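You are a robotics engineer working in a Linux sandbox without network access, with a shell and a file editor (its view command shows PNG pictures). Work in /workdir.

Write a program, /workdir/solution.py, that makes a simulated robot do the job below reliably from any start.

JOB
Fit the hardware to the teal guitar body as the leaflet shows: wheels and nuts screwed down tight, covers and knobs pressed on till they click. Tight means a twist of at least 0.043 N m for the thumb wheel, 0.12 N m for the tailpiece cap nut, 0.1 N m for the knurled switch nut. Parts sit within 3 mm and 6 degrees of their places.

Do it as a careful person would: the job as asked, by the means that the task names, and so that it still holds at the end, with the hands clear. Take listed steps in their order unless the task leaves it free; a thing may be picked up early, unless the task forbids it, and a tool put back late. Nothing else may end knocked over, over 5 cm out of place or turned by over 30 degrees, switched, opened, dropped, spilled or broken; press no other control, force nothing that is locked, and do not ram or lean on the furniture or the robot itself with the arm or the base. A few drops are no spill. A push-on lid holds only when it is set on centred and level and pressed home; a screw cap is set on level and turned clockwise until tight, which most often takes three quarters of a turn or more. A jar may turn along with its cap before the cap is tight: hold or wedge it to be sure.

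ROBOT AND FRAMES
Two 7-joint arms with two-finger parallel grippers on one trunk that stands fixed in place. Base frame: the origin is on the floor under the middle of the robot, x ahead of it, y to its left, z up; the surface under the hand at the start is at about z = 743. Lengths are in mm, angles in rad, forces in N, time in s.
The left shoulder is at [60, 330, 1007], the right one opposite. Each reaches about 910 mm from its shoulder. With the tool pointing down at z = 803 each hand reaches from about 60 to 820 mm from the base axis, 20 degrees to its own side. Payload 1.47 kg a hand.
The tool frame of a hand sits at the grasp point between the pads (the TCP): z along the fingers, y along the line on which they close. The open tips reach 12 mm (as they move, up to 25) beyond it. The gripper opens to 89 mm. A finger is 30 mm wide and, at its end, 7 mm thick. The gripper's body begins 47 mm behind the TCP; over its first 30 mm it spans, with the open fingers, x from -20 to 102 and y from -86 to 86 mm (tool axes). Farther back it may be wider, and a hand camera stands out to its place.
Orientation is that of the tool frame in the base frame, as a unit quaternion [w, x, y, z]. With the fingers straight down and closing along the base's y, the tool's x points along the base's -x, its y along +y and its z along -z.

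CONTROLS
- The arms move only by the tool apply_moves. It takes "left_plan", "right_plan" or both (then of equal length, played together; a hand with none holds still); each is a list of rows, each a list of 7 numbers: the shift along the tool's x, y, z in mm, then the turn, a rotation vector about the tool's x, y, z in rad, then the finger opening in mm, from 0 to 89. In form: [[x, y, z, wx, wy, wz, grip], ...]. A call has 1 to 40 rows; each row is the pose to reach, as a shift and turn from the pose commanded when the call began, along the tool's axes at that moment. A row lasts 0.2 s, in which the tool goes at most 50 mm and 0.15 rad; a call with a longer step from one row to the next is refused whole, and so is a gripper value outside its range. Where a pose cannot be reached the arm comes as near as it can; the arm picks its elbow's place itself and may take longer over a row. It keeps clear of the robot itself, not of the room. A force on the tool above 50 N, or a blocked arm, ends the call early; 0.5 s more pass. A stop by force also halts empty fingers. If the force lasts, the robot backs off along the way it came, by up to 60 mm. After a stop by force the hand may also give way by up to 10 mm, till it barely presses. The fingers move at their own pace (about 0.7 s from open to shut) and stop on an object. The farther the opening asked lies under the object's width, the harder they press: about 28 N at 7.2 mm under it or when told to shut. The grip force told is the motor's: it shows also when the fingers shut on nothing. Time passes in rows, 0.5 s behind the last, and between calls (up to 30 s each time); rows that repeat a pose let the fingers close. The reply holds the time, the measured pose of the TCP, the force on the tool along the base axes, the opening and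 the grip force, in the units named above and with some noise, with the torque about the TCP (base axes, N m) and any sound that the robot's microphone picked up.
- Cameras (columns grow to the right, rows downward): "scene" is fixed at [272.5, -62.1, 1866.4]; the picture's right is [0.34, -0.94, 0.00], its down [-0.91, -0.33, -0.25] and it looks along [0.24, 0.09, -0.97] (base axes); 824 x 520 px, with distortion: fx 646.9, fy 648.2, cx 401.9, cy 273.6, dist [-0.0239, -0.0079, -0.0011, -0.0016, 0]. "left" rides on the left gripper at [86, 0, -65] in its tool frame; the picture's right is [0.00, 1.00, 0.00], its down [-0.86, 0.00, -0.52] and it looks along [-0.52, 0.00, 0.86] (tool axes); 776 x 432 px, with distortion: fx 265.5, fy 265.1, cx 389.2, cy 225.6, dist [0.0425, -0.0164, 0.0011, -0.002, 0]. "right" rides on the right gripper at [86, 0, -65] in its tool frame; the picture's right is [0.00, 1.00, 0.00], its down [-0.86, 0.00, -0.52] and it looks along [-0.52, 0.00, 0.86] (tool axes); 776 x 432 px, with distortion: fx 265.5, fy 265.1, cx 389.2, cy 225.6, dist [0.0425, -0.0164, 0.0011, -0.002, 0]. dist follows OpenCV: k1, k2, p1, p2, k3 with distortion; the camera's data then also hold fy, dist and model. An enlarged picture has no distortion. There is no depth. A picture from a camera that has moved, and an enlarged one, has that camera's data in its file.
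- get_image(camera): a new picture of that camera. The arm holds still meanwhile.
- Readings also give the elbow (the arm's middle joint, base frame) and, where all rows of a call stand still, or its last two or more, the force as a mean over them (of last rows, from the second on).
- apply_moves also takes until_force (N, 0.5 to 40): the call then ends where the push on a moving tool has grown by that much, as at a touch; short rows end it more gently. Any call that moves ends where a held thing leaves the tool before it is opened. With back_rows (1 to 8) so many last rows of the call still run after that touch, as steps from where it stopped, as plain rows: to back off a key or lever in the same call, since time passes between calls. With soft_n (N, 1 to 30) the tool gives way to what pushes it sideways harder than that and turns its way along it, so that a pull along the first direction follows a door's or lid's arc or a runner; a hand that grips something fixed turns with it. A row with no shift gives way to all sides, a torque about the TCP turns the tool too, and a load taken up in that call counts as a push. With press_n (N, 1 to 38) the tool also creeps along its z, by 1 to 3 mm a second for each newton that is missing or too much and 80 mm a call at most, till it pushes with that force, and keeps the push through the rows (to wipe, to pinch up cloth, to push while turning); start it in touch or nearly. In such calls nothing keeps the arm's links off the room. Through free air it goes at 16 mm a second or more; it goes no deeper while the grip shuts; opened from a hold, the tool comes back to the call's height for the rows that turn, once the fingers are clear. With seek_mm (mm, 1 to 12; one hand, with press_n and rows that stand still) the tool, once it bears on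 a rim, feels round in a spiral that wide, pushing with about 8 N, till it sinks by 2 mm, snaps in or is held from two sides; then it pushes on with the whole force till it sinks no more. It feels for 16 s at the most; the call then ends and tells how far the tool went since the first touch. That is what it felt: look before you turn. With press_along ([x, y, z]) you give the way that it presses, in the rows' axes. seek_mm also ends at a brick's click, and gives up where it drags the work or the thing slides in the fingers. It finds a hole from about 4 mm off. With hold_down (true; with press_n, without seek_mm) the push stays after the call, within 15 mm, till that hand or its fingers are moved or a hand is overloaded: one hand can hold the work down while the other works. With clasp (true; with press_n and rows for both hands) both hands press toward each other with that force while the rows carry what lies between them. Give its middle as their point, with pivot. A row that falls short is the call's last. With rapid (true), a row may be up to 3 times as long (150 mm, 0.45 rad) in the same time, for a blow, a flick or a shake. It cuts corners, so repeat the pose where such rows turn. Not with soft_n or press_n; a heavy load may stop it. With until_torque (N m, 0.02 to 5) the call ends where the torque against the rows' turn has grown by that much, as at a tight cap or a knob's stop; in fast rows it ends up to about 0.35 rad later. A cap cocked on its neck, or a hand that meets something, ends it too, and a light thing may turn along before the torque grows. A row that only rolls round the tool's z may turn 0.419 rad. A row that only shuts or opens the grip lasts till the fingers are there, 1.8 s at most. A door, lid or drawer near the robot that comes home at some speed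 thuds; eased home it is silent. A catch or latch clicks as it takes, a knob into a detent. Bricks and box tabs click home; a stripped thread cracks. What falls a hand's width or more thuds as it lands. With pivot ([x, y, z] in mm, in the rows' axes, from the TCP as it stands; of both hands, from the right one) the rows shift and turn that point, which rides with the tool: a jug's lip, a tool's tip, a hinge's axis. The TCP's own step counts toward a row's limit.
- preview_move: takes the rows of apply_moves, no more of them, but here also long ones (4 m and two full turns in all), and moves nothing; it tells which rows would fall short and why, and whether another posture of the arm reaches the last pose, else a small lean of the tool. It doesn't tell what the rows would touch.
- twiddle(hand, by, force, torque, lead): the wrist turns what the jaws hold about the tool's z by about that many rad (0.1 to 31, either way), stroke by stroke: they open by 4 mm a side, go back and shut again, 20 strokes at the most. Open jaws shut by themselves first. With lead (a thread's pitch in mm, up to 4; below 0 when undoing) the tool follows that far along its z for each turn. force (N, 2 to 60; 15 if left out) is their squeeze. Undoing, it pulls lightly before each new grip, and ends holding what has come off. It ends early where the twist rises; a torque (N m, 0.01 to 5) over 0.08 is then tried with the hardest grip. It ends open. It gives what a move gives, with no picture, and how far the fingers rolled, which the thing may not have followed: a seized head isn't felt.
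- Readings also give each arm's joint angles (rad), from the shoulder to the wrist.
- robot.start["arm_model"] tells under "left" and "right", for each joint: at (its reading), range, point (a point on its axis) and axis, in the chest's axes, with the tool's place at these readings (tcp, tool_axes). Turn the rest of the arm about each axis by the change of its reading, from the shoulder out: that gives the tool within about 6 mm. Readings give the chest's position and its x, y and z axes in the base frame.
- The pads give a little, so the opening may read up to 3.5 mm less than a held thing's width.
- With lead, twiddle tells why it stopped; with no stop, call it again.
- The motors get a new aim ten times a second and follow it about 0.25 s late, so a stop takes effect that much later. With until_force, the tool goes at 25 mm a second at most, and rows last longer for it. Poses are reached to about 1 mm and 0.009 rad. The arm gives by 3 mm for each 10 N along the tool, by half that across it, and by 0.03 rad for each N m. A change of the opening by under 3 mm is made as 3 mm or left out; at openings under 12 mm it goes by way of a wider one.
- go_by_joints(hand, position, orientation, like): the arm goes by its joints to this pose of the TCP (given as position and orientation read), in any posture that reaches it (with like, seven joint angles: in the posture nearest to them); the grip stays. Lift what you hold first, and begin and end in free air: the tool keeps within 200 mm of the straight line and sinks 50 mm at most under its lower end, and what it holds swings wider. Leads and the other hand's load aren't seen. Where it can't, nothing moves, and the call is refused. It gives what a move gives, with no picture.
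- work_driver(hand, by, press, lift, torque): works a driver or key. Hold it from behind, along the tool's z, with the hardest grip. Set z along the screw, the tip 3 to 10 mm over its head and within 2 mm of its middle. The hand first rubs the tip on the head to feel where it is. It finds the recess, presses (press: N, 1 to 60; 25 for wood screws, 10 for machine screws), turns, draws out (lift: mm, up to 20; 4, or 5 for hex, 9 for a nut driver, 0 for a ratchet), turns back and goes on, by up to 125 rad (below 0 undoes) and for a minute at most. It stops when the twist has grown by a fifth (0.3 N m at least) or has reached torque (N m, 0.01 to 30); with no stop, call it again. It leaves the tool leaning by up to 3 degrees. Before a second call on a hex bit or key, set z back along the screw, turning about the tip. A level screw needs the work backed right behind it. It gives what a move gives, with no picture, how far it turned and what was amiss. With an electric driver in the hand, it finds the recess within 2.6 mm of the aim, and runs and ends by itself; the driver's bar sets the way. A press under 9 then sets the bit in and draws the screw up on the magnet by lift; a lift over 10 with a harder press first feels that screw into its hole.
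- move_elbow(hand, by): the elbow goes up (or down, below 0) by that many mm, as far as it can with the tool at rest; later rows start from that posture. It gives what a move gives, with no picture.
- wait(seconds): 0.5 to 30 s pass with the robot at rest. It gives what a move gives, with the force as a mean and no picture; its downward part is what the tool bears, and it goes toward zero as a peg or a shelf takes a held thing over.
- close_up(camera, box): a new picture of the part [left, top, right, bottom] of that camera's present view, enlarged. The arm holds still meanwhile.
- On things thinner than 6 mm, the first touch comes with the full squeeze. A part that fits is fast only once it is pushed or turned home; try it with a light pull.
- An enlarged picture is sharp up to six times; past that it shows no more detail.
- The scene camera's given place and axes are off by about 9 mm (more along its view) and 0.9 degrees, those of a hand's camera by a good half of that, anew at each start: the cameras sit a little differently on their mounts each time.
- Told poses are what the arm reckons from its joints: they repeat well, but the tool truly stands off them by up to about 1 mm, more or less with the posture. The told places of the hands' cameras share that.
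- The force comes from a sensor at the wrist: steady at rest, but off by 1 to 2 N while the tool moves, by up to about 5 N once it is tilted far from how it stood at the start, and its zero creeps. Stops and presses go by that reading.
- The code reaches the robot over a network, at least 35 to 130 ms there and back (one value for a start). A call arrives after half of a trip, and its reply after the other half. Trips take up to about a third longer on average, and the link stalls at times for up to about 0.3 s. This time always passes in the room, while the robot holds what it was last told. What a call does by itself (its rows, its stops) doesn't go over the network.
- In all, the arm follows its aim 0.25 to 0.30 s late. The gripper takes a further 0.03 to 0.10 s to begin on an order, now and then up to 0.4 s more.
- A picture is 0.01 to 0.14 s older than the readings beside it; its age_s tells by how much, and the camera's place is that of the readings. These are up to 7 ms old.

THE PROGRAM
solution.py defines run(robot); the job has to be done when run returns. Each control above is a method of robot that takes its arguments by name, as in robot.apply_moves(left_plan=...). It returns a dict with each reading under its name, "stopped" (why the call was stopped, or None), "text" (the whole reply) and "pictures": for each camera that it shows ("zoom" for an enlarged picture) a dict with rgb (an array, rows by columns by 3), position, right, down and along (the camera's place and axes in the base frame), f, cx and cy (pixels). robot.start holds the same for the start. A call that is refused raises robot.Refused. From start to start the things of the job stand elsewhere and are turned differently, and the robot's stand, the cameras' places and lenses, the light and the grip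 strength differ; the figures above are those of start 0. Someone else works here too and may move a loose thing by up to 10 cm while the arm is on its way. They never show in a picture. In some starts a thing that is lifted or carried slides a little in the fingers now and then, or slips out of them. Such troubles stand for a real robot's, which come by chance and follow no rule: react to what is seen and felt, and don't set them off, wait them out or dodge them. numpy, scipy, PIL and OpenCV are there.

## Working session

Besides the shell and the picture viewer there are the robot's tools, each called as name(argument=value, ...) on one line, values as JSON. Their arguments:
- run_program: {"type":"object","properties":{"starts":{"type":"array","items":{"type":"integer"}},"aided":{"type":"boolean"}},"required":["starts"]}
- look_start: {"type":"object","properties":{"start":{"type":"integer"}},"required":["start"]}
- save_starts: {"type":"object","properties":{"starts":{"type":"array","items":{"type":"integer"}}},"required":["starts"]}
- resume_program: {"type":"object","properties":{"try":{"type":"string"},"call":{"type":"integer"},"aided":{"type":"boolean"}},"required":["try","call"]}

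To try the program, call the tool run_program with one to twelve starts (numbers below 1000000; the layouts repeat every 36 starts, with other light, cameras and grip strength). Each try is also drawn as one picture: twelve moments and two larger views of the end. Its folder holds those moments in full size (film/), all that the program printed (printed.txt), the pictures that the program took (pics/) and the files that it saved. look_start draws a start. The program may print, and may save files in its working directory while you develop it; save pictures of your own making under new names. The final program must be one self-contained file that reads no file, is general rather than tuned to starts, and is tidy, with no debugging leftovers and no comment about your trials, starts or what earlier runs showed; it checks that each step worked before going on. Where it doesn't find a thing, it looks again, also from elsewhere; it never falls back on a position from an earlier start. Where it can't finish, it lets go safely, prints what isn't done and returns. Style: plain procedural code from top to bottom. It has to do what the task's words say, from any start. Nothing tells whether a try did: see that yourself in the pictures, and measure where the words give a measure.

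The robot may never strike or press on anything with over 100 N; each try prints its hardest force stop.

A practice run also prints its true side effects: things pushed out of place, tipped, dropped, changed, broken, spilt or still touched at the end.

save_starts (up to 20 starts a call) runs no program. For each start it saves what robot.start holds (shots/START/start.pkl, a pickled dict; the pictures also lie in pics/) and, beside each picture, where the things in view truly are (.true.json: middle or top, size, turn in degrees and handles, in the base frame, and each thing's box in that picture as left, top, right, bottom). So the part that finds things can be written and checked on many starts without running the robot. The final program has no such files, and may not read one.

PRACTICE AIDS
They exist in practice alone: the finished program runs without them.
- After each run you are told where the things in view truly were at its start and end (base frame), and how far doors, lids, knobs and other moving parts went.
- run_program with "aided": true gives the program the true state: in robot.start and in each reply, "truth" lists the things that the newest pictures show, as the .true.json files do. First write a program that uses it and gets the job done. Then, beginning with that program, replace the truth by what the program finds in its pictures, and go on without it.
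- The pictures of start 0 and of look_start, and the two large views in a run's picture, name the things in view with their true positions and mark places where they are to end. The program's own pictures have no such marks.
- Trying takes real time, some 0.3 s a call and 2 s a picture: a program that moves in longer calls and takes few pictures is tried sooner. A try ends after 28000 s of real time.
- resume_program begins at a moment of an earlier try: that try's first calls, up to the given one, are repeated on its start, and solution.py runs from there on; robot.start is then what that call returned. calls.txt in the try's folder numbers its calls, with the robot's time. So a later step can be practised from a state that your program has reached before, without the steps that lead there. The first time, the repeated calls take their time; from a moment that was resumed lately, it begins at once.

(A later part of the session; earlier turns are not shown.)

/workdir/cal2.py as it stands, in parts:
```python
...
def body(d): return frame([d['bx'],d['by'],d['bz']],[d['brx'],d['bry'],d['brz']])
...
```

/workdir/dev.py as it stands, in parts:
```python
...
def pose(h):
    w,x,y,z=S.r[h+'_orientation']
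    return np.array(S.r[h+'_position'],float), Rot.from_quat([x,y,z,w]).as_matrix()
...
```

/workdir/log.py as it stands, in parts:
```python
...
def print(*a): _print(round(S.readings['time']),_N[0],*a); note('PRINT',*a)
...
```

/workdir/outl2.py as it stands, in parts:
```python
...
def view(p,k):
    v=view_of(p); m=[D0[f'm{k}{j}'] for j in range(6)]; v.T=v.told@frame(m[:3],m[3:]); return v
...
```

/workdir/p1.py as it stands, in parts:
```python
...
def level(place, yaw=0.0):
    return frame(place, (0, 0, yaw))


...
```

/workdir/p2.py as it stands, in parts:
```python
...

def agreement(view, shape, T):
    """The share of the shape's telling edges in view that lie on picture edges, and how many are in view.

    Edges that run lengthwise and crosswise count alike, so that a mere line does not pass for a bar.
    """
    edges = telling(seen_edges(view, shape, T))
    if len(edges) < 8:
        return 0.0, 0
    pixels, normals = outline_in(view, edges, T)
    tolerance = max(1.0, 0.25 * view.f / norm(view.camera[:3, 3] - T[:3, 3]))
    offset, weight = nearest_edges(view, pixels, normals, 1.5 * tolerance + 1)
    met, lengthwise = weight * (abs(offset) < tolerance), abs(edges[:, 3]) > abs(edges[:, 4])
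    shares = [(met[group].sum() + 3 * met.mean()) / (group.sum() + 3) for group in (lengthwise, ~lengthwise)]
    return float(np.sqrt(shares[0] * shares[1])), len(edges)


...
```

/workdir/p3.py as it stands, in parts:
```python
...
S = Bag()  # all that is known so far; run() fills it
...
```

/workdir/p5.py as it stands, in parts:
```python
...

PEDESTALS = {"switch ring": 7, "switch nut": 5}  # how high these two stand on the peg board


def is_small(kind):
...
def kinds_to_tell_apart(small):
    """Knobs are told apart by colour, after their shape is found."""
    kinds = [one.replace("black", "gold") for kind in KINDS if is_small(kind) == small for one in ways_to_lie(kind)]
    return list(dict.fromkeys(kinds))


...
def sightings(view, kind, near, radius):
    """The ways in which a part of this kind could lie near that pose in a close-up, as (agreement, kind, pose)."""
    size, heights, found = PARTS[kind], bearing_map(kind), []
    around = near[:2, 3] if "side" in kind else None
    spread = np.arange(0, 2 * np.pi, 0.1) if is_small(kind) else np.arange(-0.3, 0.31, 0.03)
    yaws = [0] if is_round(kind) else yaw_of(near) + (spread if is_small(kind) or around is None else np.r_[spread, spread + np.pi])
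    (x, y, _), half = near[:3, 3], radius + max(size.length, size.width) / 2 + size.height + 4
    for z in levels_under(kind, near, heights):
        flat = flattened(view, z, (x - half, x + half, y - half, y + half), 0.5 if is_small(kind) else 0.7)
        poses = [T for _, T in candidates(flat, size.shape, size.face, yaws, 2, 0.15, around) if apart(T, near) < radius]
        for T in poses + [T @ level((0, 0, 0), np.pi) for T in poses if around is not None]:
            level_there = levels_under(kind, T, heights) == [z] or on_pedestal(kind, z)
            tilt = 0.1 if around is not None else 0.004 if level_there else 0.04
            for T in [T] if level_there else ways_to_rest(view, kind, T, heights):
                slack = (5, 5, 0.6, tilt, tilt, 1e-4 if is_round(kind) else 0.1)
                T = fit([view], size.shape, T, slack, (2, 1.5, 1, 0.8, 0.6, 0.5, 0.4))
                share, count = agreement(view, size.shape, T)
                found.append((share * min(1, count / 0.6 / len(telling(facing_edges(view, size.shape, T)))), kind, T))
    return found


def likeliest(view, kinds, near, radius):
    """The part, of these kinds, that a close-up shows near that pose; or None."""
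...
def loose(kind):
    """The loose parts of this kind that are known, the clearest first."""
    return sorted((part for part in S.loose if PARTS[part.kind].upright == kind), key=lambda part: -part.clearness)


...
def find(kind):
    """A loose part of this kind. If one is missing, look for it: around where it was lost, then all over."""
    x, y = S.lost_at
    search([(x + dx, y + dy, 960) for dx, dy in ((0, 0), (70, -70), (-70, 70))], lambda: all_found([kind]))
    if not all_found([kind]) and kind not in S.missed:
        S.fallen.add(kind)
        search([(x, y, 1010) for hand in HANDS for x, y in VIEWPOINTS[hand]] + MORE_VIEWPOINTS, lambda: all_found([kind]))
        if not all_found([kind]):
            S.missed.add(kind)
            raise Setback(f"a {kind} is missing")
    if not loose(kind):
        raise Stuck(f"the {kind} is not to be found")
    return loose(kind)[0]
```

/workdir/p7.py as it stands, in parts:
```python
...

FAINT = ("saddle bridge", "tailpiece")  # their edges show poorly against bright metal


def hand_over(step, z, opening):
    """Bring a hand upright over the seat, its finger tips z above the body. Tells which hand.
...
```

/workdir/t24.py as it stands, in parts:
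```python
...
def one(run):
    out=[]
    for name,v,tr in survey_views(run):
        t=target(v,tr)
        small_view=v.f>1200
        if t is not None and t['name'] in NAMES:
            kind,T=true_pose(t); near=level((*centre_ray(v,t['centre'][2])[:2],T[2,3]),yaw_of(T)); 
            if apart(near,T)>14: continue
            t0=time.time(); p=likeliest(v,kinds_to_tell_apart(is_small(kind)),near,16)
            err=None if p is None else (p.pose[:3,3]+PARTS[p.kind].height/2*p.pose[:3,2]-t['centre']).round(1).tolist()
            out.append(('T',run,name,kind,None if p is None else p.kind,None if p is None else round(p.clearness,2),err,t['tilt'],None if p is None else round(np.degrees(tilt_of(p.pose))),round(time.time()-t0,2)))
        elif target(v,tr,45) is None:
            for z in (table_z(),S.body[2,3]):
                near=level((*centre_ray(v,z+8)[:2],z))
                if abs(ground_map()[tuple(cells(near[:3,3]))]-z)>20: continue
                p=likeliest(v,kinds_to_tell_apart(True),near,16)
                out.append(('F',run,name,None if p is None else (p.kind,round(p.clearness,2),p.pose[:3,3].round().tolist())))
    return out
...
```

View /workdir/tmp/a.png

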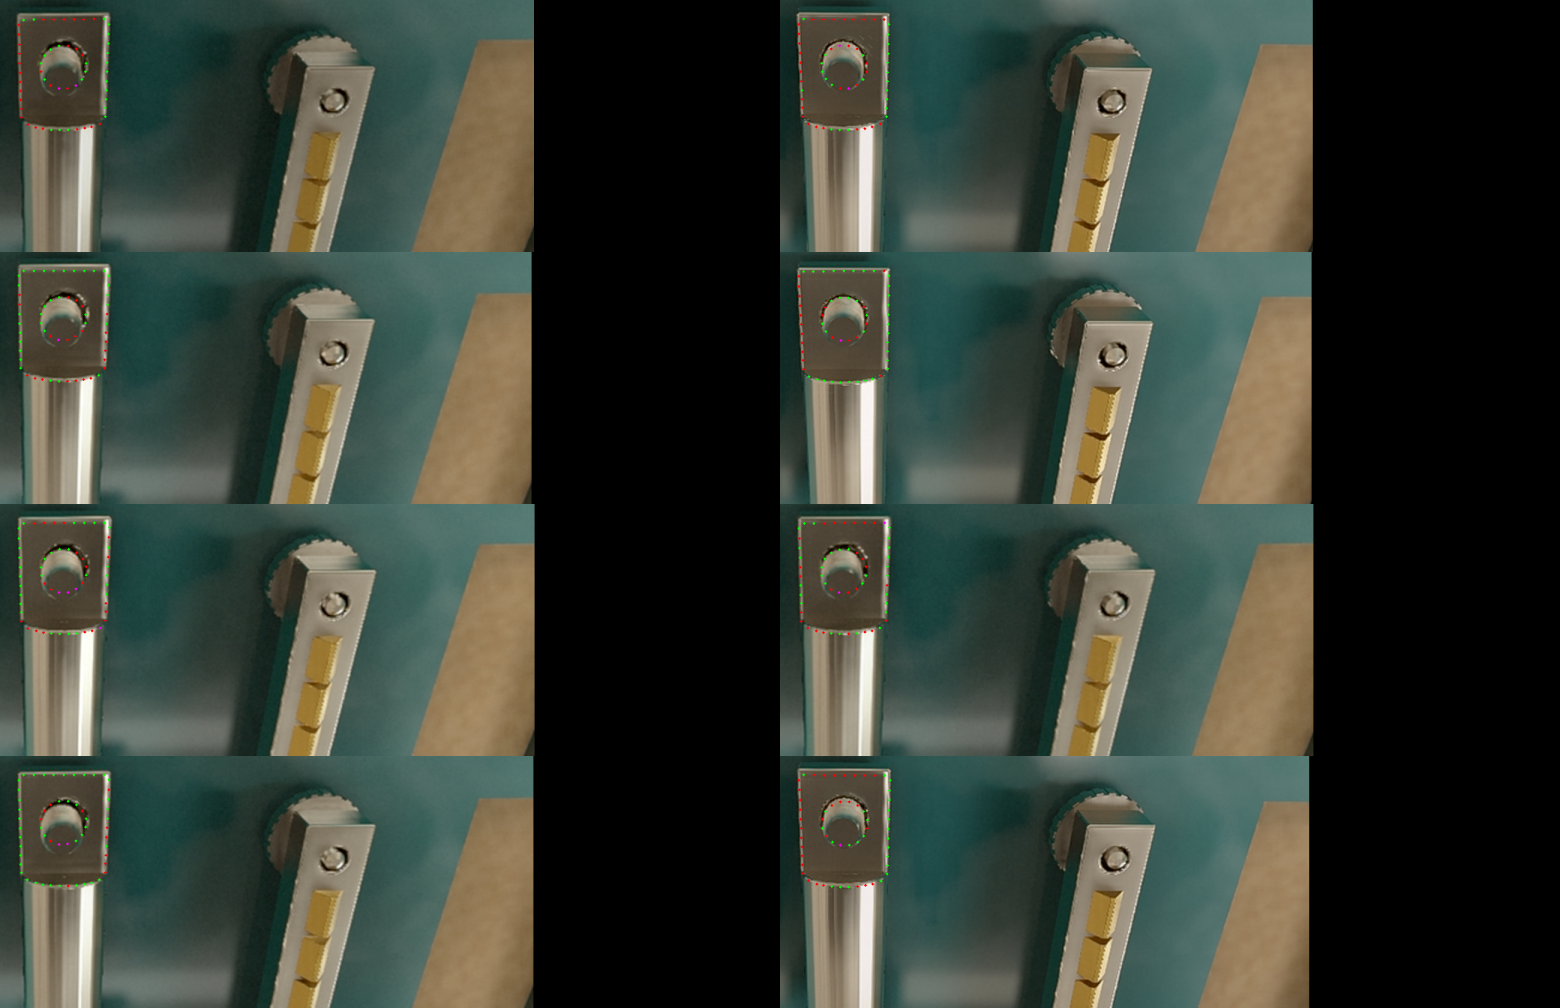

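```bash
cd /workdir && python3 - <<'E'
s=open('p2.py').read()
s=s.replace('''def agreement(view, shape, T):
    """The share of the shape's telling edges in view that lie on picture edges, and how many are in view.
''','''def agreement(view, shape, T, within=0.25):
    """The share of the shape's telling edges in view that lie within so many mm of picture edges, and their number.
''')
s=s.replace("tolerance = max(1.0, 0.25 * view.f","tolerance = max(1.0, within * view.f")
open('p2.py','w').write(s)
s=open('p5.py').read()
s=s.replace("share, count = agreement(view, size.shape, T)","share, count = agreement(view, size.shape, T, 0.4 if kind in FAINT else 0.25)")
s=s.replace('''PEDESTALS = {"switch ring": 7, "switch nut": 5}  # how high these two stand on the peg board
''','''PEDESTALS = {"switch ring": 7, "switch nut": 5}  # how high these two stand on the peg board
FAINT = ("saddle bridge", "tailpiece")  # bright metal with chamfers: their edges show poorly
''')
s=s.replace('''    return loose(kind)[0]
''','''    return max(loose(kind), key=lambda part: part.pose[2, 3] > S.body[2, 3] - 20)  # one on the body may be in the way
''')
open('p5.py','w').write(s)
s=open('p7.py').read()
s=s.replace('''FAINT = ("saddle bridge", "tailpiece")  # their edges show poorly against bright metal


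''','')
open('p7.py','w').write(s)
s=open('t24.py').read()
s=s.replace("p=likeliest(v,kinds_to_tell_apart(True),near,16)","p=likeliest(v,kinds_to_tell_apart(True),near,16) if v.f>1400 else max((likeliest(v,kinds_to_tell_apart(False),near@level((0,0,0),a),16) for a in (0,.6,1.2,1.57,2.1,2.6)),key=lambda p:p.clearness if p else 0)")
open('t24.py','w').write(s)
E
export OMP_NUM_THREADS=1 OPENBLAS_NUM_THREADS=1; time python3 t24.py 027_start{0,1,8,7} 030_start1{7,8} 2>&1 | tail -40
```

```text
87 targets; mean time 0.14666666666666667
thumb wheel 6 [0.69 0.71 0.76]
saddle bridge 3 [0.9  0.9  0.92]
tailpiece 11 [0.   0.64 0.81]
cap nut 8 [0.94 0.96 0.98]
switch ring 6 [0.95 0.95 0.98]
switch nut 6 [0.88 0.88 0.89]
pickup 16 [0.7  0.88 0.98]
cover 9 [0.7 0.9 1. ]
gold knob 10 [0.87 0.94 0.97]
black knob 12 [0.55 0.81 0.85]
('027_start1', '049_zoom.json', 'pickup', 'pickup', 0.7, [-1.4, -3.2, 0.3], 0, 1, 0.37)
('027_start8', '062_zoom.json', 'tailpiece', None, None, None, 0, None, 0.19)
('027_start8', '102_zoom.json', 'thumb wheel', 'thumb wheel', 0.69, [-1.1, -0.5, -1.3], 5, 0, 0.11)
('027_start7', '144_zoom.json', 'black knob', 'black knob', 0.55, [-1.2, -0.6, -0.3], 0, 0, 0.07)
617 empty
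real	7m27.568s
user	13m5.330s
sys	0m2.540s
```

```bash
cd /workdir && ./mk log.py && (python3 -m pyflakes solution.py 2>&1 | head; python3 - <<'E'
import ast,builtins,symtable
src=open('/workdir/solution.py').read()
top=symtable.symtable(src,'s','exec'); names={s.get_name() for s in top.get_symbols() if s.is_assigned() or s.is_imported() or s.is_namespace()}
def walk(t):
    for s in t.get_symbols():
        if s.is_global() and s.is_referenced() and s.get_name() not in names and not hasattr(builtins,s.get_name()): print('undefined',s.get_name(),t.get_name())
    for c in t.get_children(): walk(c)
walk(top)
E
)
```

```text
python3.13: No module named pyflakes
undefined go run
```

run_program(starts=[13,14,15,16,17,18,19,0,6,8,11,5], aided=true)

```text
start 13: the program ran to its end; ended at 1548 s after 691 calls; force stops 0; side effects: none; picture: runs/031_start13/film.png
truly, at the start (base frame, mm): saddle bridge middle [643.0, 415.0, 746.0], turned 8.0 degrees; tailpiece middle [541.0, 469.0, 746.0], turned -117.0 degrees; switch ring middle [581.0, 339.0, 756.0], turned -89.0 degrees; soapbar pickup middle [410.0, -274.0, 751.0], turned -91.0 degrees; soapbar pickup middle [522.0, -295.0, 751.0], turned 131.0 degrees; knurled switch nut middle [582.0, 289.0, 756.0], turned -89.0 degrees; soapbar cover middle [823.0, 311.0, 747.0], turned -35.0 degrees; thumb wheel middle [366.0, 308.0, 743.0], turned 93.0 degrees; tailpiece cap nut middle [539.0, 242.0, 749.0], turned -91.0 degrees; soapbar cover middle [706.0, -272.0, 747.0], turned 112.0 degrees; thumb wheel middle [644.0, 296.0, 743.0], turned -2.0 degrees; tailpiece cap nut middle [434.0, 395.0, 747.0], turned 46.0 degrees; gold knob middle [348.0, 205.0, 747.0], turned 71.0 degrees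; black knob middle [357.0, 388.0, 747.0], turned -31.0 degrees; gold knob middle [801.0, 393.0, 747.0], turned -87.0 degrees; black knob middle [721.0, 329.0, 747.0], turned -136.0 degrees
truly, at the end (base frame, mm): saddle bridge middle [540.0, 32.0, 799.0], turned -90.0 degrees; tailpiece middle [541.0, 84.0, 794.0], turned -90.0 degrees; switch ring middle [622.0, -114.0, 786.0], turned -133.0 degrees; soapbar pickup middle [540.0, -111.0, 786.0], turned -90.0 degrees; soapbar pickup middle [541.0, -20.0, 786.0], turned 90.0 degrees; knurled switch nut middle [622.0, -114.0, 790.0], turned -135.0 degrees; soapbar cover middle [540.0, -111.0, 793.0], turned -90.0 degrees; thumb wheel middle [503.0, 33.0, 789.0], turned 79.0 degrees; tailpiece cap nut middle [499.0, 85.0, 800.0], turned 166.0 degrees; soapbar cover middle [541.0, -20.0, 793.0], turned 90.0 degrees; thumb wheel middle [577.0, 33.0, 789.0], turned -17.0 degrees; tailpiece cap nut middle [581.0, 85.0, 800.0], turned 8.0 degrees; gold knob middle [435.0, 30.0, 794.0], turned 58.0 degrees; black knob middle [422.0, 78.0, 794.0], turned -76.0 degrees; gold knob middle [433.0, 128.0, 794.0], turned -103.0 degrees; black knob middle [468.0, 166.0, 794.0], turned -166.0 degrees
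1343 541 the cover is not where it was
1544 690 All the hardware is fitted.

start 14: the program ran to its end; ended at 1519 s after 671 calls; force stops 0; side effects: none; picture: runs/031_start14/film.png
truly, at the start (base frame, mm): saddle bridge middle [662.0, 403.0, 746.0], turned -151.0 degrees; tailpiece middle [484.0, 393.0, 746.0], turned 36.0 degrees; switch ring middle [508.0, 300.0, 756.0], turned -93.0 degrees; soapbar pickup middle [369.0, -334.0, 751.0], turned -92.0 degrees; soapbar pickup middle [510.0, -353.0, 751.0], turned -94.0 degrees; knurled switch nut middle [506.0, 250.0, 756.0], turned -93.0 degrees; soapbar cover middle [801.0, 292.0, 747.0], turned -146.0 degrees; thumb wheel middle [378.0, 215.0, 743.0], turned 71.0 degrees; tailpiece cap nut middle [565.0, 209.0, 747.0], turned -27.0 degrees; soapbar cover middle [720.0, -278.0, 747.0], turned 132.0 degrees; thumb wheel middle [694.0, 90.0, 743.0], turned -103.0 degrees; tailpiece cap nut middle [363.0, 283.0, 747.0], turned 101.0 degrees; gold knob middle [398.0, 410.0, 747.0], turned -123.0 degrees; black knob middle [336.0, 353.0, 747.0], turned 76.0 degrees; gold knob middle [597.0, 335.0, 747.0], turned -108.0 degrees; black knob middle [671.0, 216.0, 747.0], turned 125.0 degrees
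truly, at the end (base frame, mm): saddle bridge middle [490.0, -18.0, 799.0], turned 90.0 degrees; tailpiece middle [491.0, 34.0, 794.0], turned 90.0 degrees; switch ring middle [572.0, -165.0, 786.0], turned -128.0 degrees; soapbar pickup middle [490.0, -70.0, 786.0], turned -90.0 degrees; soapbar pickup middle [490.0, -161.0, 786.0], turned -90.0 degrees; knurled switch nut middle [572.0, -165.0, 790.0], turned -108.0 degrees; soapbar cover middle [490.0, -161.0, 793.0], turned 90.0 degrees; thumb wheel middle [453.0, -18.0, 789.0], turned 59.0 degrees; tailpiece cap nut middle [531.0, 34.0, 800.0], turned -70.0 degrees; soapbar cover middle [490.0, -70.0, 793.0], turned -90.0 degrees; thumb wheel middle [527.0, -18.0, 789.0], turned 155.0 degrees; tailpiece cap nut middle [449.0, 34.0, 800.0], turned 72.0 degrees; gold knob middle [385.0, -20.0, 794.0], turned 176.0 degrees; black knob middle [372.0, 29.0, 794.0], turned 45.0 degrees; gold knob middle [383.0, 78.0, 794.0], turned -157.0 degrees; black knob middle [418.0, 115.0, 794.0], turned 86.0 degrees
1238 458 the pickup is not where it was
1514 670 All the hardware is fitted.

start 15: the program ran to its end; ended at 2099 s after 945 calls; force stops 0; side effects: none; picture: runs/031_start15/film.png
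truly, at the start (base frame, mm): saddle bridge middle [729.0, 229.0, 746.0], turned -171.0 degrees; tailpiece middle [680.0, 370.0, 746.0], turned -6.0 degrees; switch ring middle [531.0, 339.0, 756.0], turned -85.0 degrees; soapbar pickup middle [396.0, -278.0, 752.0], turned 169.0 degrees; soapbar pickup middle [496.0, -275.0, 751.0], turned -96.0 degrees; knurled switch nut middle [536.0, 289.0, 756.0], turned -85.0 degrees; soapbar cover middle [767.0, 366.0, 747.0], turned 171.0 degrees; thumb wheel middle [621.0, 403.0, 743.0], turned 32.0 degrees; tailpiece cap nut middle [770.0, 226.0, 747.0], turned -96.0 degrees; soapbar cover middle [645.0, -283.0, 747.0], turned 26.0 degrees; thumb wheel middle [367.0, 339.0, 743.0], turned 54.0 degrees; tailpiece cap nut middle [359.0, 297.0, 747.0], turned 146.0 degrees; gold knob middle [299.0, 78.0, 747.0], turned 92.0 degrees; black knob middle [297.0, 234.0, 747.0], turned -53.0 degrees; gold knob middle [455.0, 406.0, 747.0], turned 63.0 degrees; black knob middle [445.0, 464.0, 747.0], turned 59.0 degrees
truly, at the end (base frame, mm): saddle bridge middle [490.0, 33.0, 799.0], turned 90.0 degrees; tailpiece middle [491.0, 84.0, 794.0], turned -91.0 degrees; switch ring middle [572.0, -114.0, 786.0], turned -112.0 degrees; soapbar pickup middle [490.0, -20.0, 786.0], turned 90.0 degrees; soapbar pickup middle [490.0, -110.0, 786.0], turned -90.0 degrees; knurled switch nut middle [572.0, -114.0, 790.0], turned -123.0 degrees; thumb wheel middle [453.0, 33.0, 789.0], turned -12.0 degrees; tailpiece cap nut middle [531.0, 85.0, 800.0], turned -125.0 degrees; soapbar cover middle [645.0, -283.0, 747.0], turned 26.0 degrees; thumb wheel middle [527.0, 33.0, 789.0], turned -2.0 degrees; tailpiece cap nut middle [449.0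, 85.0, 800.0], turned 122.0 degrees; gold knob middle [299.0, 78.0, 747.0], turned 92.0 degrees; black knob middle [297.0, 234.0, 747.0], turned -53.0 degrees; gold knob middle [455.0, 406.0, 747.0], turned 63.0 degrees; black knob middle [445.0, 464.0, 747.0], turned 59.0 degrees
198 174 the thumb wheel is not where it was
1246 486 the right hand was stopped on its way: stopped in row 4 (right hand): the held thing left the tool; the commanded pose is now the measured one
1247 487 the pickup has slipped out of the fingers
1384 596 the left hand was stopped on its way: stopped in row 5 (left hand): the held thing left the tool; the commanded pose is now the measured one
1385 597 the cover has slipped out of the fingers
1394 638 no hand can get at the cover
1465 681 no hand can get at the cover
1581 691 the cover on its side has moved
1601 705 the cover on its side does not lie still
1611 712 the cover on its side is not where it was
1616 716 no hand can get at the cover on its side
1732 755 no hand can get at the cover on its side
1741 802 no hand can get at the cover
1856 844 no hand can get at the cover
1951 856 the cover on its side is not where it was
1964 865 the cover on its side has moved
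1978 875 the cover on its side has moved
1991 883 the cover on its side is not where it was
2088 939 the cover on its side is not where it was
2093 943 no hand can get at the cover
2093 943 Stopped: the cover could not be fitted. Not fitted: cover, cover, black knob, gold knob, black knob, gold knob.

start 16: the program ran to its end; ended at 1564 s after 727 calls; force stops 0; side effects: none; picture: runs/031_start16/film.png
truly, at the start (base frame, mm): saddle bridge middle [543.0, 300.0, 746.0], turned -28.0 degrees; tailpiece middle [635.0, 254.0, 746.0], turned 14.0 degrees; switch ring middle [459.0, 283.0, 756.0], turned -90.0 degrees; soapbar pickup middle [257.0, -342.0, 751.0], turned -175.0 degrees; soapbar pickup middle [454.0, -325.0, 751.0], turned -103.0 degrees; knurled switch nut middle [459.0, 233.0, 756.0], turned -90.0 degrees; soapbar cover middle [736.0, 266.0, 747.0], turned -109.0 degrees; thumb wheel middle [662.0, 86.0, 743.0], turned 140.0 degrees; tailpiece cap nut middle [293.0, 332.0, 747.0], turned -60.0 degrees; soapbar cover middle [598.0, -332.0, 747.0], turned 67.0 degrees; thumb wheel middle [603.0, 364.0, 743.0], turned -174.0 degrees; tailpiece cap nut middle [307.0, 246.0, 747.0], turned 98.0 degrees; gold knob middle [248.0, 250.0, 747.0], turned -111.0 degrees; black knob middle [280.0, 204.0, 747.0], turned -100.0 degrees; gold knob middle [408.0, 436.0, 747.0], turned 17.0 degrees; black knob middle [355.0, 371.0, 747.0], turned 165.0 degrees
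truly, at the end (base frame, mm): saddle bridge middle [440.0, -18.0, 799.0], turned -90.0 degrees; tailpiece middle [441.0, 34.0, 794.0], turned -90.0 degrees; switch ring middle [521.0, -165.0, 786.0], turned -143.0 degrees; soapbar pickup middle [440.0, -161.0, 786.0], turned -90.0 degrees; soapbar pickup middle [440.0, -70.0, 786.0], turned -90.0 degrees; knurled switch nut middle [521.0, -165.0, 790.0], turned -153.0 degrees; soapbar cover middle [440.0, -161.0, 793.0], turned -90.0 degrees; thumb wheel middle [477.0, -18.0, 789.0], turned 64.0 degrees; tailpiece cap nut middle [481.0, 34.0, 800.0], turned -104.0 degrees; soapbar cover middle [440.0, -70.0, 793.0], turned 90.0 degrees; thumb wheel middle [403.0, -17.0, 789.0], turned 143.0 degrees; tailpiece cap nut middle [399.0, 35.0, 800.0], turned 69.0 degrees; gold knob middle [333.0, 78.0, 794.0], turned -133.0 degrees; black knob middle [368.0, 116.0, 794.0], turned -108.0 degrees; gold knob middle [335.0, -20.0, 794.0], turned -58.0 degrees; black knob middle [322.0, 29.0, 794.0], turned 106.0 degrees
1559 726 All the hardware is fitted.

start 17: the program ran to its end; ended at 1669 s after 788 calls; force stops 0; side effects: none; picture: runs/031_start17/film.png
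truly, at the start (base frame, mm): saddle bridge middle [403.0, 369.0, 746.0], turned -82.0 degrees; tailpiece middle [629.0, 268.0, 746.0], turned -1.0 degrees; switch ring middle [546.0, 287.0, 756.0], turned -97.0 degrees; soapbar pickup middle [339.0, -342.0, 751.0], turned -128.0 degrees; soapbar pickup middle [491.0, -333.0, 751.0], turned -123.0 degrees; knurled switch nut middle [540.0, 238.0, 756.0], turned -97.0 degrees; soapbar cover middle [678.0, 299.0, 747.0], turned -3.0 degrees; thumb wheel middle [736.0, 228.0, 743.0], turned 101.0 degrees; tailpiece cap nut middle [790.0, 300.0, 747.0], turned -87.0 degrees; soapbar cover middle [651.0, -339.0, 747.0], turned -98.0 degrees; thumb wheel middle [461.0, 421.0, 743.0], turned -103.0 degrees; tailpiece cap nut middle [698.0, -73.0, 747.0], turned 47.0 degrees; gold knob middle [393.0, 223.0, 747.0], turned -10.0 degrees; black knob middle [742.0, 361.0, 747.0], turned -12.0 degrees; gold knob middle [539.0, 358.0, 747.0], turned 89.0 degrees; black knob middle [345.0, 233.0, 747.0], turned -69.0 degrees
truly, at the end (base frame, mm): saddle bridge middle [492.0, -21.0, 799.0], turned -91.0 degrees; tailpiece middle [492.0, 31.0, 794.0], turned -91.0 degrees; switch ring middle [571.0, -168.0, 786.0], turned -141.0 degrees; soapbar pickup middle [490.0, -164.0, 786.0], turned -91.0 degrees; soapbar pickup middle [491.0, -73.0, 786.0], turned -91.0 degrees; knurled switch nut middle [572.0, -168.0, 790.0], turned -136.0 degrees; soapbar cover middle [490.0, -164.0, 793.0], turned -91.0 degrees; thumb wheel middle [528.0, -20.0, 789.0], turned 70.0 degrees; tailpiece cap nut middle [451.0, 32.0, 800.0], turned -133.0 degrees; soapbar cover middle [491.0, -73.0, 793.0], turned -91.0 degrees; thumb wheel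 middle [454.0, -20.0, 789.0], turned -148.0 degrees; tailpiece cap nut middle [533.0, 32.0, 800.0], turned 8.0 degrees; gold knob middle [386.0, -22.0, 794.0], turned -28.0 degrees; black knob middle [421.0, 114.0, 794.0], turned -42.0 degrees; gold knob middle [385.0, 76.0, 794.0], turned 45.0 degrees; black knob middle [374.0, 27.0, 794.0], turned -59.0 degrees
577 298 the cap nut is not where it was
838 390 the cap nut has slipped out of the fingers
840 391 the right hand does not get where it should
1282 492 the right hand was stopped on its way: stopped in row 12 (right hand): the held thing left the tool; the commanded pose is now the measured one
1283 493 the pickup has slipped out of the fingers
1664 787 All the hardware is fitted.

start 18: the program ran to its end; ended at 1469 s after 649 calls; force stops 0; side effects: none; picture: runs/031_start18/film.png
truly, at the start (base frame, mm): saddle bridge middle [566.0, 315.0, 746.0], turned -4.0 degrees; tailpiece middle [618.0, 254.0, 746.0], turned -3.0 degrees; switch ring middle [478.0, 292.0, 756.0], turned -84.0 degrees; soapbar pickup middle [457.0, -346.0, 751.0], turned 176.0 degrees; soapbar pickup middle [691.0, -335.0, 751.0], turned -23.0 degrees; knurled switch nut middle [483.0, 243.0, 756.0], turned -84.0 degrees; soapbar cover middle [733.0, 374.0, 747.0], turned -112.0 degrees; thumb wheel middle [775.0, 167.0, 743.0], turned 166.0 degrees; tailpiece cap nut middle [501.0, 414.0, 747.0], turned 157.0 degrees; soapbar cover middle [324.0, -342.0, 747.0], turned -5.0 degrees; thumb wheel middle [718.0, 312.0, 743.0], turned -119.0 degrees; tailpiece cap nut middle [334.0, 364.0, 747.0], turned -125.0 degrees; gold knob middle [296.0, 125.0, 747.0], turned 17.0 degrees; black knob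 middle [337.0, 271.0, 747.0], turned 163.0 degrees; gold knob middle [426.0, 401.0, 747.0], turned 72.0 degrees; black knob middle [701.0, 109.0, 747.0], turned -147.0 degrees
truly, at the end (base frame, mm): saddle bridge middle [490.0, -17.0, 799.0], turned -90.0 degrees; tailpiece middle [491.0, 35.0, 794.0], turned -90.0 degrees; switch ring middle [572.0, -164.0, 786.0], turned -129.0 degrees; soapbar pickup middle [490.0, -160.0, 786.0], turned 90.0 degrees; soapbar pickup middle [490.0, -70.0, 786.0], turned -90.0 degrees; knurled switch nut middle [572.0, -164.0, 790.0], turned -141.0 degrees; soapbar cover middle [490.0, -70.0, 793.0], turned -90.0 degrees; thumb wheel middle [453.0, -17.0, 789.0], turned 50.0 degrees; tailpiece cap nut middle [449.0, 35.0, 800.0], turned 98.0 degrees; soapbar cover middle [490.0, -160.0, 793.0], turned -90.0 degrees; thumb wheel middle [527.0, -17.0, 789.0], turned -149.0 degrees; tailpiece cap nut middle [531.0, 35.0, 800.0], turned 176.0 degrees; gold knob middle [385.0, -20.0, 794.0], turned 3.0 degrees; black knob middle [418.0, 116.0, 794.0], turned 150.0 degrees; gold knob middle [383.0, 78.0, 794.0], turned 24.0 degrees; black knob middle [372.0, 29.0, 794.0], turned -12.0 degrees
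1465 648 All the hardware is fitted.

start 19: the program ran to its end; ended at 1526 s after 1036 calls; force stops 0; side effects: none; picture: runs/031_start19/film.png
truly, at the start (base frame, mm): saddle bridge middle [464.0, 299.0, 746.0], turned -81.0 degrees; tailpiece middle [679.0, 218.0, 746.0], turned 12.0 degrees; switch ring middle [571.0, 237.0, 756.0], turned -90.0 degrees; soapbar pickup middle [422.0, -410.0, 751.0], turned 103.0 degrees; soapbar pickup middle [526.0, -391.0, 751.0], turned -90.0 degrees; knurled switch nut middle [571.0, 187.0, 756.0], turned -90.0 degrees; soapbar cover middle [578.0, 321.0, 747.0], turned -119.0 degrees; thumb wheel middle [729.0, 14.0, 743.0], turned 90.0 degrees; tailpiece cap nut middle [477.0, 211.0, 755.0], turned -42.0 degrees; soapbar cover middle [791.0, -306.0, 747.0], turned 95.0 degrees; thumb wheel middle [731.0, 221.0, 743.0], turned -2.0 degrees; tailpiece cap nut middle [423.0, 209.0, 747.0], turned 44.0 degrees; gold knob middle [345.0, 107.0, 747.0], turned 67.0 degrees; black knob middle [353.0, 238.0, 747.0], turned 128.0 degrees; gold knob middle [377.0, 170.0, 747.0], turned -81.0 degrees; black knob middle [627.0, 245.0, 747.0], turned -163.0 degrees
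truly, at the end (base frame, mm): saddle bridge middle [541.0, -67.0, 799.0], turned -90.0 degrees; tailpiece middle [541.0, -16.0, 794.0], turned -90.0 degrees; switch ring middle [571.0, 237.0, 756.0], turned -90.0 degrees; soapbar pickup middle [422.0, -410.0, 751.0], turned 103.0 degrees; soapbar pickup middle [526.0, -391.0, 751.0], turned -90.0 degrees; knurled switch nut middle [571.0, 187.0, 756.0], turned -90.0 degrees; soapbar cover middle [578.0, 321.0, 747.0], turned -119.0 degrees; thumb wheel middle [503.0, -67.0, 789.0], turned 74.0 degrees; tailpiece cap nut middle [499.0, -15.0, 800.0], turned -114.0 degrees; soapbar cover middle [791.0, -306.0, 747.0], turned 95.0 degrees; thumb wheel middle [577.0, -67.0, 789.0], turned -97.0 degrees; tailpiece cap nut middle [495.0, 132.0, 751.0], turned -166.0 degrees; gold knob middle [345.0, 107.0, 747.0], turned 67.0 degrees; black knob middle [353.0, 238.0, 747.0], turned 128.0 degrees; gold knob middle [377.0, 170.0, 747.0], turned -81.0 degrees; black knob middle [627.0, 245.0, 747.0], turned -163.0 degrees
800 376 the right hand was stopped on its way: stopped in row 9 (right hand): the held thing left the tool; the commanded pose is now the measured one
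800 377 the cap nut has slipped out of the fingers
846 435 the cap nut on its side is not where it was
894 493 the cap nut on its side has moved
929 507 the cap nut on its side has moved
972 522 the cap nut on its side is not where it was
1021 579 the cap nut on its side is not where it was
1079 642 the cap nut on its side is not where it was
1127 697 the cap nut on its side is not where it was
1185 761 the cap nut on its side is not where it was
1235 820 the cap nut on its side is not where it was
1315 890 the cap nut on its side does not lie still
1349 902 the cap nut on its side does not lie still
1358 908 the cap nut on its side is not where it was
1416 963 the cap nut on its side is not where it was
1474 1018 the cap nut on its side has moved
1521 1035 the cap nut does not lie still
1521 1035 Stopped: the cap nut could not be fitted. Not fitted: cap nut, switch ring, switch nut, pickup, pickup, cover, cover, black knob, gold knob, black knob, gold knob.

start 0: the program ran to its end; ended at 1497 s after 702 calls; force stops 0; side effects: none; picture: runs/031_start0/film.png
truly, at the start (base frame, mm): saddle bridge middle [675.0, 356.0, 746.0], turned -106.0 degrees; tailpiece middle [629.0, 266.0, 746.0], turned -143.0 degrees; switch ring middle [543.0, 283.0, 756.0], turned -97.0 degrees; soapbar pickup middle [354.0, -321.0, 751.0], turned -94.0 degrees; soapbar pickup middle [491.0, -335.0, 751.0], turned -102.0 degrees; knurled switch nut middle [537.0, 233.0, 756.0], turned -97.0 degrees; soapbar cover middle [556.0, 380.0, 747.0], turned -77.0 degrees; thumb wheel middle [697.0, 200.0, 743.0], turned 56.0 degrees; tailpiece cap nut middle [391.0, 240.0, 747.0], turned 170.0 degrees; soapbar cover middle [678.0, -356.0, 747.0], turned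 -79.0 degrees; thumb wheel middle [297.0, -65.0, 743.0], turned -63.0 degrees; tailpiece cap nut middle [759.0, 183.0, 747.0], turned 177.0 degrees; gold knob middle [434.0, 370.0, 747.0], turned 65.0 degrees; black knob middle [383.0, 291.0, 747.0], turned -74.0 degrees; gold knob middle [333.0, 271.0, 747.0], turned -149.0 degrees; black knob middle [322.0, 335.0, 747.0], turned 23.0 degrees
truly, at the end (base frame, mm): saddle bridge middle [490.0, -18.0, 799.0], turned -90.0 degrees; tailpiece middle [491.0, 34.0, 794.0], turned -90.0 degrees; switch ring middle [571.0, -164.0, 786.0], turned -129.0 degrees; soapbar pickup middle [490.0, -71.0, 786.0], turned -90.0 degrees; soapbar pickup middle [490.0, -160.0, 786.0], turned -90.0 degrees; knurled switch nut middle [572.0, -164.0, 790.0], turned -139.0 degrees; soapbar cover middle [490.0, -71.0, 793.0], turned -90.0 degrees; thumb wheel middle [527.0, -17.0, 789.0], turned 27.0 degrees; tailpiece cap nut middle [531.0, 35.0, 800.0], turned 142.0 degrees; soapbar cover middle [490.0, -160.0, 793.0], turned -90.0 degrees; thumb wheel middle [453.0, -17.0, 789.0], turned -20.0 degrees; tailpiece cap nut middle [449.0, 35.0, 800.0], turned 39.0 degrees; gold knob middle [385.0, -20.0, 794.0], turned 0.0 degrees; black knob middle [418.0, 116.0, 794.0], turned -88.0 degrees; gold knob middle [383.0, 78.0, 794.0], turned -163.0 degrees; black knob middle [372.0, 29.0, 794.0], turned -29.0 degrees
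1492 701 All the hardware is fitted.

start 6: the program ran to its end; ended at 1526 s after 706 calls; force stops 0; side effects: none; picture: runs/031_start6/film.png
truly, at the start (base frame, mm): saddle bridge middle [594.0, 247.0, 746.0], turned 164.0 degrees; tailpiece middle [398.0, 377.0, 746.0], turned 105.0 degrees; switch ring middle [470.0, 232.0, 756.0], turned -94.0 degrees; soapbar pickup middle [287.0, -392.0, 751.0], turned -107.0 degrees; soapbar pickup middle [416.0, -379.0, 751.0], turned -5.0 degrees; knurled switch nut middle [466.0, 182.0, 756.0], turned -94.0 degrees; soapbar cover middle [728.0, 149.0, 747.0], turned 110.0 degrees; thumb wheel middle [534.0, 205.0, 743.0], turned 126.0 degrees; tailpiece cap nut middle [379.0, 196.0, 755.0], turned -132.0 degrees; soapbar cover middle [501.0, -390.0, 747.0], turned -115.0 degrees; thumb wheel middle [534.0, 304.0, 743.0], turned 13.0 degrees; tailpiece cap nut middle [528.0, 156.0, 747.0], turned -62.0 degrees; gold knob middle [273.0, 281.0, 747.0], turned -58.0 degrees; black knob middle [264.0, 183.0, 747.0], turned -103.0 degrees; gold knob middle [318.0, 164.0, 747.0], turned -90.0 degrees; black knob middle [615.0, 172.0, 747.0], turned -7.0 degrees
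truly, at the end (base frame, mm): saddle bridge middle [440.0, -68.0, 799.0], turned 90.0 degrees; tailpiece middle [440.0, -16.0, 794.0], turned 90.0 degrees; switch ring middle [521.0, -215.0, 786.0], turned -99.0 degrees; soapbar pickup middle [439.0, -211.0, 786.0], turned -90.0 degrees; soapbar pickup middle [439.0, -121.0, 786.0], turned 90.0 degrees; knurled switch nut middle [521.0, -215.0, 790.0], turned -144.0 degrees; soapbar cover middle [439.0, -211.0, 793.0], turned 90.0 degrees; thumb wheel middle [476.0, -67.0, 789.0], turned 110.0 degrees; tailpiece cap nut middle [481.0, -15.0, 800.0], turned -176.0 degrees; soapbar cover middle [439.0, -121.0, 793.0], turned -90.0 degrees; thumb wheel middle [402.0, -67.0, 789.0], turned -32.0 degrees; tailpiece cap nut middle [399.0, -15.0, 800.0], turned -122.0 degrees; gold knob middle [333.0, 28.0, 794.0], turned -74.0 degrees; black knob middle [368.0, 66.0, 794.0], turned -129.0 degrees; gold knob middle [334.0, -70.0, 794.0], turned -106.0 degrees; black knob middle [322.0, -21.0, 794.0], turned -44.0 degrees
1522 705 All the hardware is fitted.

start 8: the program ran to its end; ended at 1556 s after 724 calls; force stops 0; side effects: none; picture: runs/031_start8/film.png
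truly, at the start (base frame, mm): saddle bridge middle [559.0, 375.0, 746.0], turned 103.0 degrees; tailpiece middle [756.0, 163.0, 746.0], turned 23.0 degrees; switch ring middle [520.0, 229.0, 756.0], turned -91.0 degrees; soapbar pickup middle [363.0, -413.0, 751.0], turned 100.0 degrees; soapbar pickup middle [498.0, -394.0, 751.0], turned 140.0 degrees; knurled switch nut middle [519.0, 179.0, 756.0], turned -91.0 degrees; soapbar cover middle [676.0, 204.0, 747.0], turned -173.0 degrees; thumb wheel middle [468.0, 224.0, 752.0], turned -12.0 degrees; tailpiece cap nut middle [373.0, 271.0, 747.0], turned 173.0 degrees; soapbar cover middle [676.0, -377.0, 747.0], turned 78.0 degrees; thumb wheel middle [331.0, 299.0, 743.0], turned 172.0 degrees; tailpiece cap nut middle [396.0, 372.0, 747.0], turned -66.0 degrees; gold knob middle [328.0, 185.0, 747.0], turned 86.0 degrees; black knob middle [377.0, 230.0, 747.0], turned 69.0 degrees; gold knob middle [458.0, 351.0, 747.0], turned 20.0 degrees; black knob middle [684.0, 298.0, 747.0], turned -58.0 degrees
truly, at the end (base frame, mm): saddle bridge middle [490.0, -68.0, 799.0], turned 90.0 degrees; tailpiece middle [490.0, -16.0, 794.0], turned 90.0 degrees; switch ring middle [571.0, -215.0, 786.0], turned -121.0 degrees; soapbar pickup middle [490.0, -210.0, 786.0], turned 90.0 degrees; soapbar pickup middle [490.0, -121.0, 786.0], turned 90.0 degrees; knurled switch nut middle [571.0, -214.0, 790.0], turned -126.0 degrees; soapbar cover middle [490.0, -121.0, 793.0], turned 90.0 degrees; thumb wheel middle [527.0, -67.0, 789.0], turned -12.0 degrees; tailpiece cap nut middle [449.0, -15.0, 800.0], turned 126.0 degrees; soapbar cover middle [490.0, -210.0, 793.0], turned 90.0 degrees; thumb wheel middle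 [453.0, -67.0, 789.0], turned 142.0 degrees; tailpiece cap nut middle [531.0, -15.0, 800.0], turned 128.0 degrees; gold knob middle [383.0, 28.0, 794.0], turned 71.0 degrees; black knob middle [372.0, -21.0, 794.0], turned 57.0 degrees; gold knob middle [385.0, -70.0, 794.0], turned -31.0 degrees; black knob middle [418.0, 66.0, 794.0], turned -88.0 degrees
1349 560 no hand can get at the black knob
1481 660 the left hand was stopped on its way: stopped in row 6 (left hand): the held thing left the tool; the commanded pose is now the measured one
1482 661 the gold knob has slipped out of the fingers
1551 723 All the hardware is fitted.

start 11: the program ran to its end; ended at 1522 s after 627 calls; force stops 0; side effects: none; picture: runs/031_start11/film.png
truly, at the start (base frame, mm): saddle bridge middle [631.0, 236.0, 746.0], turned 169.0 degrees; tailpiece middle [556.0, 232.0, 746.0], turned 20.0 degrees; switch ring middle [459.0, 242.0, 756.0], turned -102.0 degrees; soapbar pickup middle [312.0, -381.0, 751.0], turned 79.0 degrees; soapbar pickup middle [418.0, -397.0, 751.0], turned -131.0 degrees; knurled switch nut middle [449.0, 193.0, 756.0], turned -102.0 degrees; soapbar cover middle [644.0, 125.0, 747.0], turned -173.0 degrees; thumb wheel middle [393.0, 353.0, 743.0], turned 16.0 degrees; tailpiece cap nut middle [434.0, 148.0, 747.0], turned 92.0 degrees; soapbar cover middle [726.0, -347.0, 747.0], turned 62.0 degrees; thumb wheel middle [244.0, -82.0, 743.0], turned 81.0 degrees; tailpiece cap nut middle [749.0, 194.0, 747.0], turned -8.0 degrees; gold knob middle [340.0, 352.0, 747.0], turned 69.0 degrees; black knob middle [244.0, 71.0, 747.0], turned 114.0 degrees; gold knob middle [569.0, 363.0, 747.0], turned 74.0 degrees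; black knob middle [308.0, 252.0, 747.0], turned 133.0 degrees
truly, at the end (base frame, mm): saddle bridge middle [439.0, -68.0, 799.0], turned 90.0 degrees; tailpiece middle [440.0, -16.0, 794.0], turned 90.0 degrees; switch ring middle [520.0, -215.0, 786.0], turned -163.0 degrees; soapbar pickup middle [439.0, -120.0, 786.0], turned 90.0 degrees; soapbar pickup middle [438.0, -211.0, 786.0], turned -90.0 degrees; knurled switch nut middle [520.0, -215.0, 790.0], turned -146.0 degrees; soapbar cover middle [438.0, -211.0, 793.0], turned -90.0 degrees; thumb wheel middle [402.0, -67.0, 789.0], turned -43.0 degrees; tailpiece cap nut middle [480.0, -16.0, 800.0], turned 35.0 degrees; soapbar cover middle [439.0, -120.0, 793.0], turned 90.0 degrees; thumb wheel middle [476.0, -68.0, 789.0], turned 97.0 degrees; tailpiece cap nut middle [398.0, -15.0, 800.0], turned -131.0 degrees; gold knob middle [332.0, 28.0, 794.0], turned 49.0 degrees; black knob middle [368.0, 66.0, 794.0], turned 103.0 degrees; gold knob middle [334.0, -70.0, 794.0], turned 13.0 degrees; black knob middle [321.0, -21.0, 794.0], turned 116.0 degrees
1516 626 All the hardware is fitted.

start 5: the program ran to its end; ended at 1592 s after 740 calls; force stops 0; side effects: none; picture: runs/031_start5/film.png
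truly, at the start (base frame, mm): saddle bridge middle [634.0, 266.0, 746.0], turned -27.0 degrees; tailpiece middle [521.0, 404.0, 746.0], turned -24.0 degrees; switch ring middle [561.0, 286.0, 756.0], turned -89.0 degrees; soapbar pickup middle [425.0, -328.0, 751.0], turned 76.0 degrees; soapbar pickup middle [531.0, -331.0, 751.0], turned -91.0 degrees; knurled switch nut middle [562.0, 236.0, 756.0], turned -89.0 degrees; soapbar cover middle [749.0, 257.0, 747.0], turned 132.0 degrees; thumb wheel middle [390.0, 226.0, 743.0], turned -127.0 degrees; tailpiece cap nut middle [677.0, 345.0, 747.0], turned -37.0 degrees; soapbar cover middle [642.0, -339.0, 747.0], turned -117.0 degrees; thumb wheel middle [379.0, 267.0, 743.0], turned 22.0 degrees; tailpiece cap nut middle [772.0, 178.0, 747.0], turned 39.0 degrees; gold knob middle [429.0, 285.0, 747.0], turned 22.0 degrees; black knob middle [446.0, 360.0, 747.0], turned 63.0 degrees; gold knob middle [374.0, 345.0, 747.0], turned -156.0 degrees; black knob middle [652.0, 411.0, 747.0], turned -122.0 degrees
truly, at the end (base frame, mm): saddle bridge middle [540.0, -17.0, 799.0], turned -90.0 degrees; tailpiece middle [540.0, 35.0, 794.0], turned -90.0 degrees; switch ring middle [622.0, -164.0, 786.0], turned -123.0 degrees; soapbar pickup middle [540.0, -160.0, 786.0], turned 90.0 degrees; soapbar pickup middle [540.0, -70.0, 786.0], turned -90.0 degrees; knurled switch nut middle [622.0, -164.0, 790.0], turned -104.0 degrees; soapbar cover middle [540.0, -160.0, 793.0], turned 90.0 degrees; thumb wheel middle [577.0, -17.0, 789.0], turned -174.0 degrees; tailpiece cap nut middle [581.0, 35.0, 800.0], turned -79.0 degrees; soapbar cover middle [540.0, -70.0, 793.0], turned -90.0 degrees; thumb wheel middle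 [503.0, -17.0, 789.0], turned -19.0 degrees; tailpiece cap nut middle [499.0, 35.0, 800.0], turned -4.0 degrees; gold knob middle [435.0, -20.0, 794.0], turned -3.0 degrees; black knob middle [468.0, 116.0, 794.0], turned 30.0 degrees; gold knob middle [433.0, 78.0, 794.0], turned 151.0 degrees; black knob middle [422.0, 29.0, 794.0], turned -167.0 degrees
1060 425 the right hand was stopped on its way: stopped in row 20 (right hand): the held thing left the tool; the commanded pose is now the measured one
1061 426 the switch nut has slipped out of the fingers
1587 739 All the hardware is fitted.
```

```bash
cd /workdir; ./tr 031_start15 585 720 170 | grep -v "survey\|park\| travel" | head -70
```

```text
   > inspect pickup share 0.99 [-0.02,-89.98,-9.43] [-0.005,0.01,0.002] TRUTH [('pickup',[490.0,-110.0,786.0],-90.0,0,[775.0,797.0])]
CHECKPOINT 10 cover 585
   > approach cover left cost 5 pitch 0 opening 49.2 [766.1,366.8,739.79] [0.0,-0.002,1.422]
   > see_again cover change 1.83 clear 1.00 [767.2,365.85,740.56] [-0.002,0.002,1.421]
589 1375.7 l settle_on [767.1,365.6,782.2] F [-0.6,-0.7,-0.8] w 49.2 
   > see_again cover change 0.39 clear 1.00 [767.02,365.88,740.31] [-0.003,0.003,1.422]
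591 1376.8 l settle_on [767.1,365.8,780.1] F [-0.3,-0.7,-0.9] w 49.2 
592 1378.6 l lower [767.0,365.8,768.4] F [-0.5,-0.7,-1.0] w 49.2 
593 1380.2 l pause [767.1,365.8,768.4] F [-0.5,-0.8,-0.9] w 35.2 
594 1381.2 l pause [767.1,365.8,768.4] F [-0.5,-0.7,-0.8] w 35.2 
595 1382.5 l rise [766.8,365.9,789.2] F [-0.5,-0.8,-0.9] w 35.2 
PRINT the left hand was stopped on its way: r5 the held thing left the tool; the commanded pose is now the measured one
597 1385.3 l pause [722.3,304.5,791.9] F [-0.5,-0.7,-0.7] w 27.2 
PRINT the cover has slipped out of the fingers
   > see_body True 0.75 [490.16,-20.08,785.16] [0.002,-0.001,0.001]
   > inspect cover share 0.47 None TRUTH []
PRINT no hand can get at the cover
   > see_body True 0.76 [490.17,-19.93,785.44] [0.001,-0.001,0.002]
   > inspect cover share 0.49 None TRUTH []
PRINT no hand can get at the cover
   > see_body True 0.75 [490.21,-20.03,785.34] [0.001,-0.001,0.001]
   > inspect cover share 0.48 None TRUTH []
   > approach cover on its side left cost 91 pitch 0 opening 28 [509.51,355.82,747.72] [-0.009,0.101,-3.045]
   > see_again cover on its side change 152.17 clear 0.79 [505.13,370.37,739.72] [0.095,0.003,0.097]
   > approach cover on its side left cost 92 pitch 0 opening 28 [505.13,370.37,739.72] [0.095,0.003,0.097]
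   > see_again cover on its side change 5.77 clear 0.79 [502.62,369.66,739.7] [0.022,-0.005,0.1]
690 1580.7 l settle_on [503.1,368.9,803.8] F [-0.8,-1.1,-0.8] w 28.1 
   > see_again cover on its side change 7.55 clear 0.79 [497.71,368.88,739.72] [-0.038,-0.01,0.101]
PRINT the cover on its side has moved
692 1582.4 l rise [502.6,368.8,810.4] F [-0.6,-1.0,-0.7] w 28.1 
   > see_body True 0.75 [490.17,-19.89,785.38] [0.001,-0.001,0.0]
   > inspect cover share 0.50 None TRUTH []
   > approach cover on its side left cost 92 pitch 0 opening 28 [497.71,368.88,739.72] [-0.038,-0.01,0.101]
   > see_again cover on its side change 152.72 clear 0.79 [509.89,357.32,747.68] [0.111,-0.093,-3.058]
   > approach cover on its side left cost 92 pitch 0 opening 28 [509.89,357.32,747.68] [0.111,-0.093,-3.058]
   > see_again cover on its side change 10.54 clear 0.79 [502.8,355.36,747.64] [0.162,0.004,-3.041]
   > approach cover on its side left cost 91 pitch 0 opening 28 [502.8,355.36,747.64] [0.162,0.004,-3.041]
   > see_again cover on its side change 151.48 clear 0.79 [498.64,369.23,739.74] [0.04,-0.009,0.097]
   > approach cover on its side left cost 92 pitch 0 opening 28 [498.64,369.23,739.74] [0.04,-0.009,0.097]
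   > see_again cover on its side change 7.03 clear 0.79 [503.34,369.21,739.72] [-0.012,0.009,0.098]
PRINT the cover on its side does not lie still
   > see_body True 0.76 [490.02,-20.35,785.51] [0.001,-0.001,0.001]
   > inspect cover share 0.48 None TRUTH []
   > approach cover on its side left cost 92 pitch 0 opening 28 [503.34,369.21,739.72] [-0.012,0.009,0.098]
PRINT the cover on its side is not where it was
   > see_body True 0.76 [490.31,-19.75,785.44] [0.002,-0.001,0.003]
   > inspect cover share 0.48 None TRUTH []
PRINT no hand can get at the cover on its side
717 1618.5 l rise [490.9,-19.7,853.3] F [-0.8,-1.0,-1.0] w 64.8 
   > see_body True 0.76 [490.36,-19.94,785.2] [0.002,-0.001,-0.0]
   > inspect cover share 0.49 None TRUTH []
```

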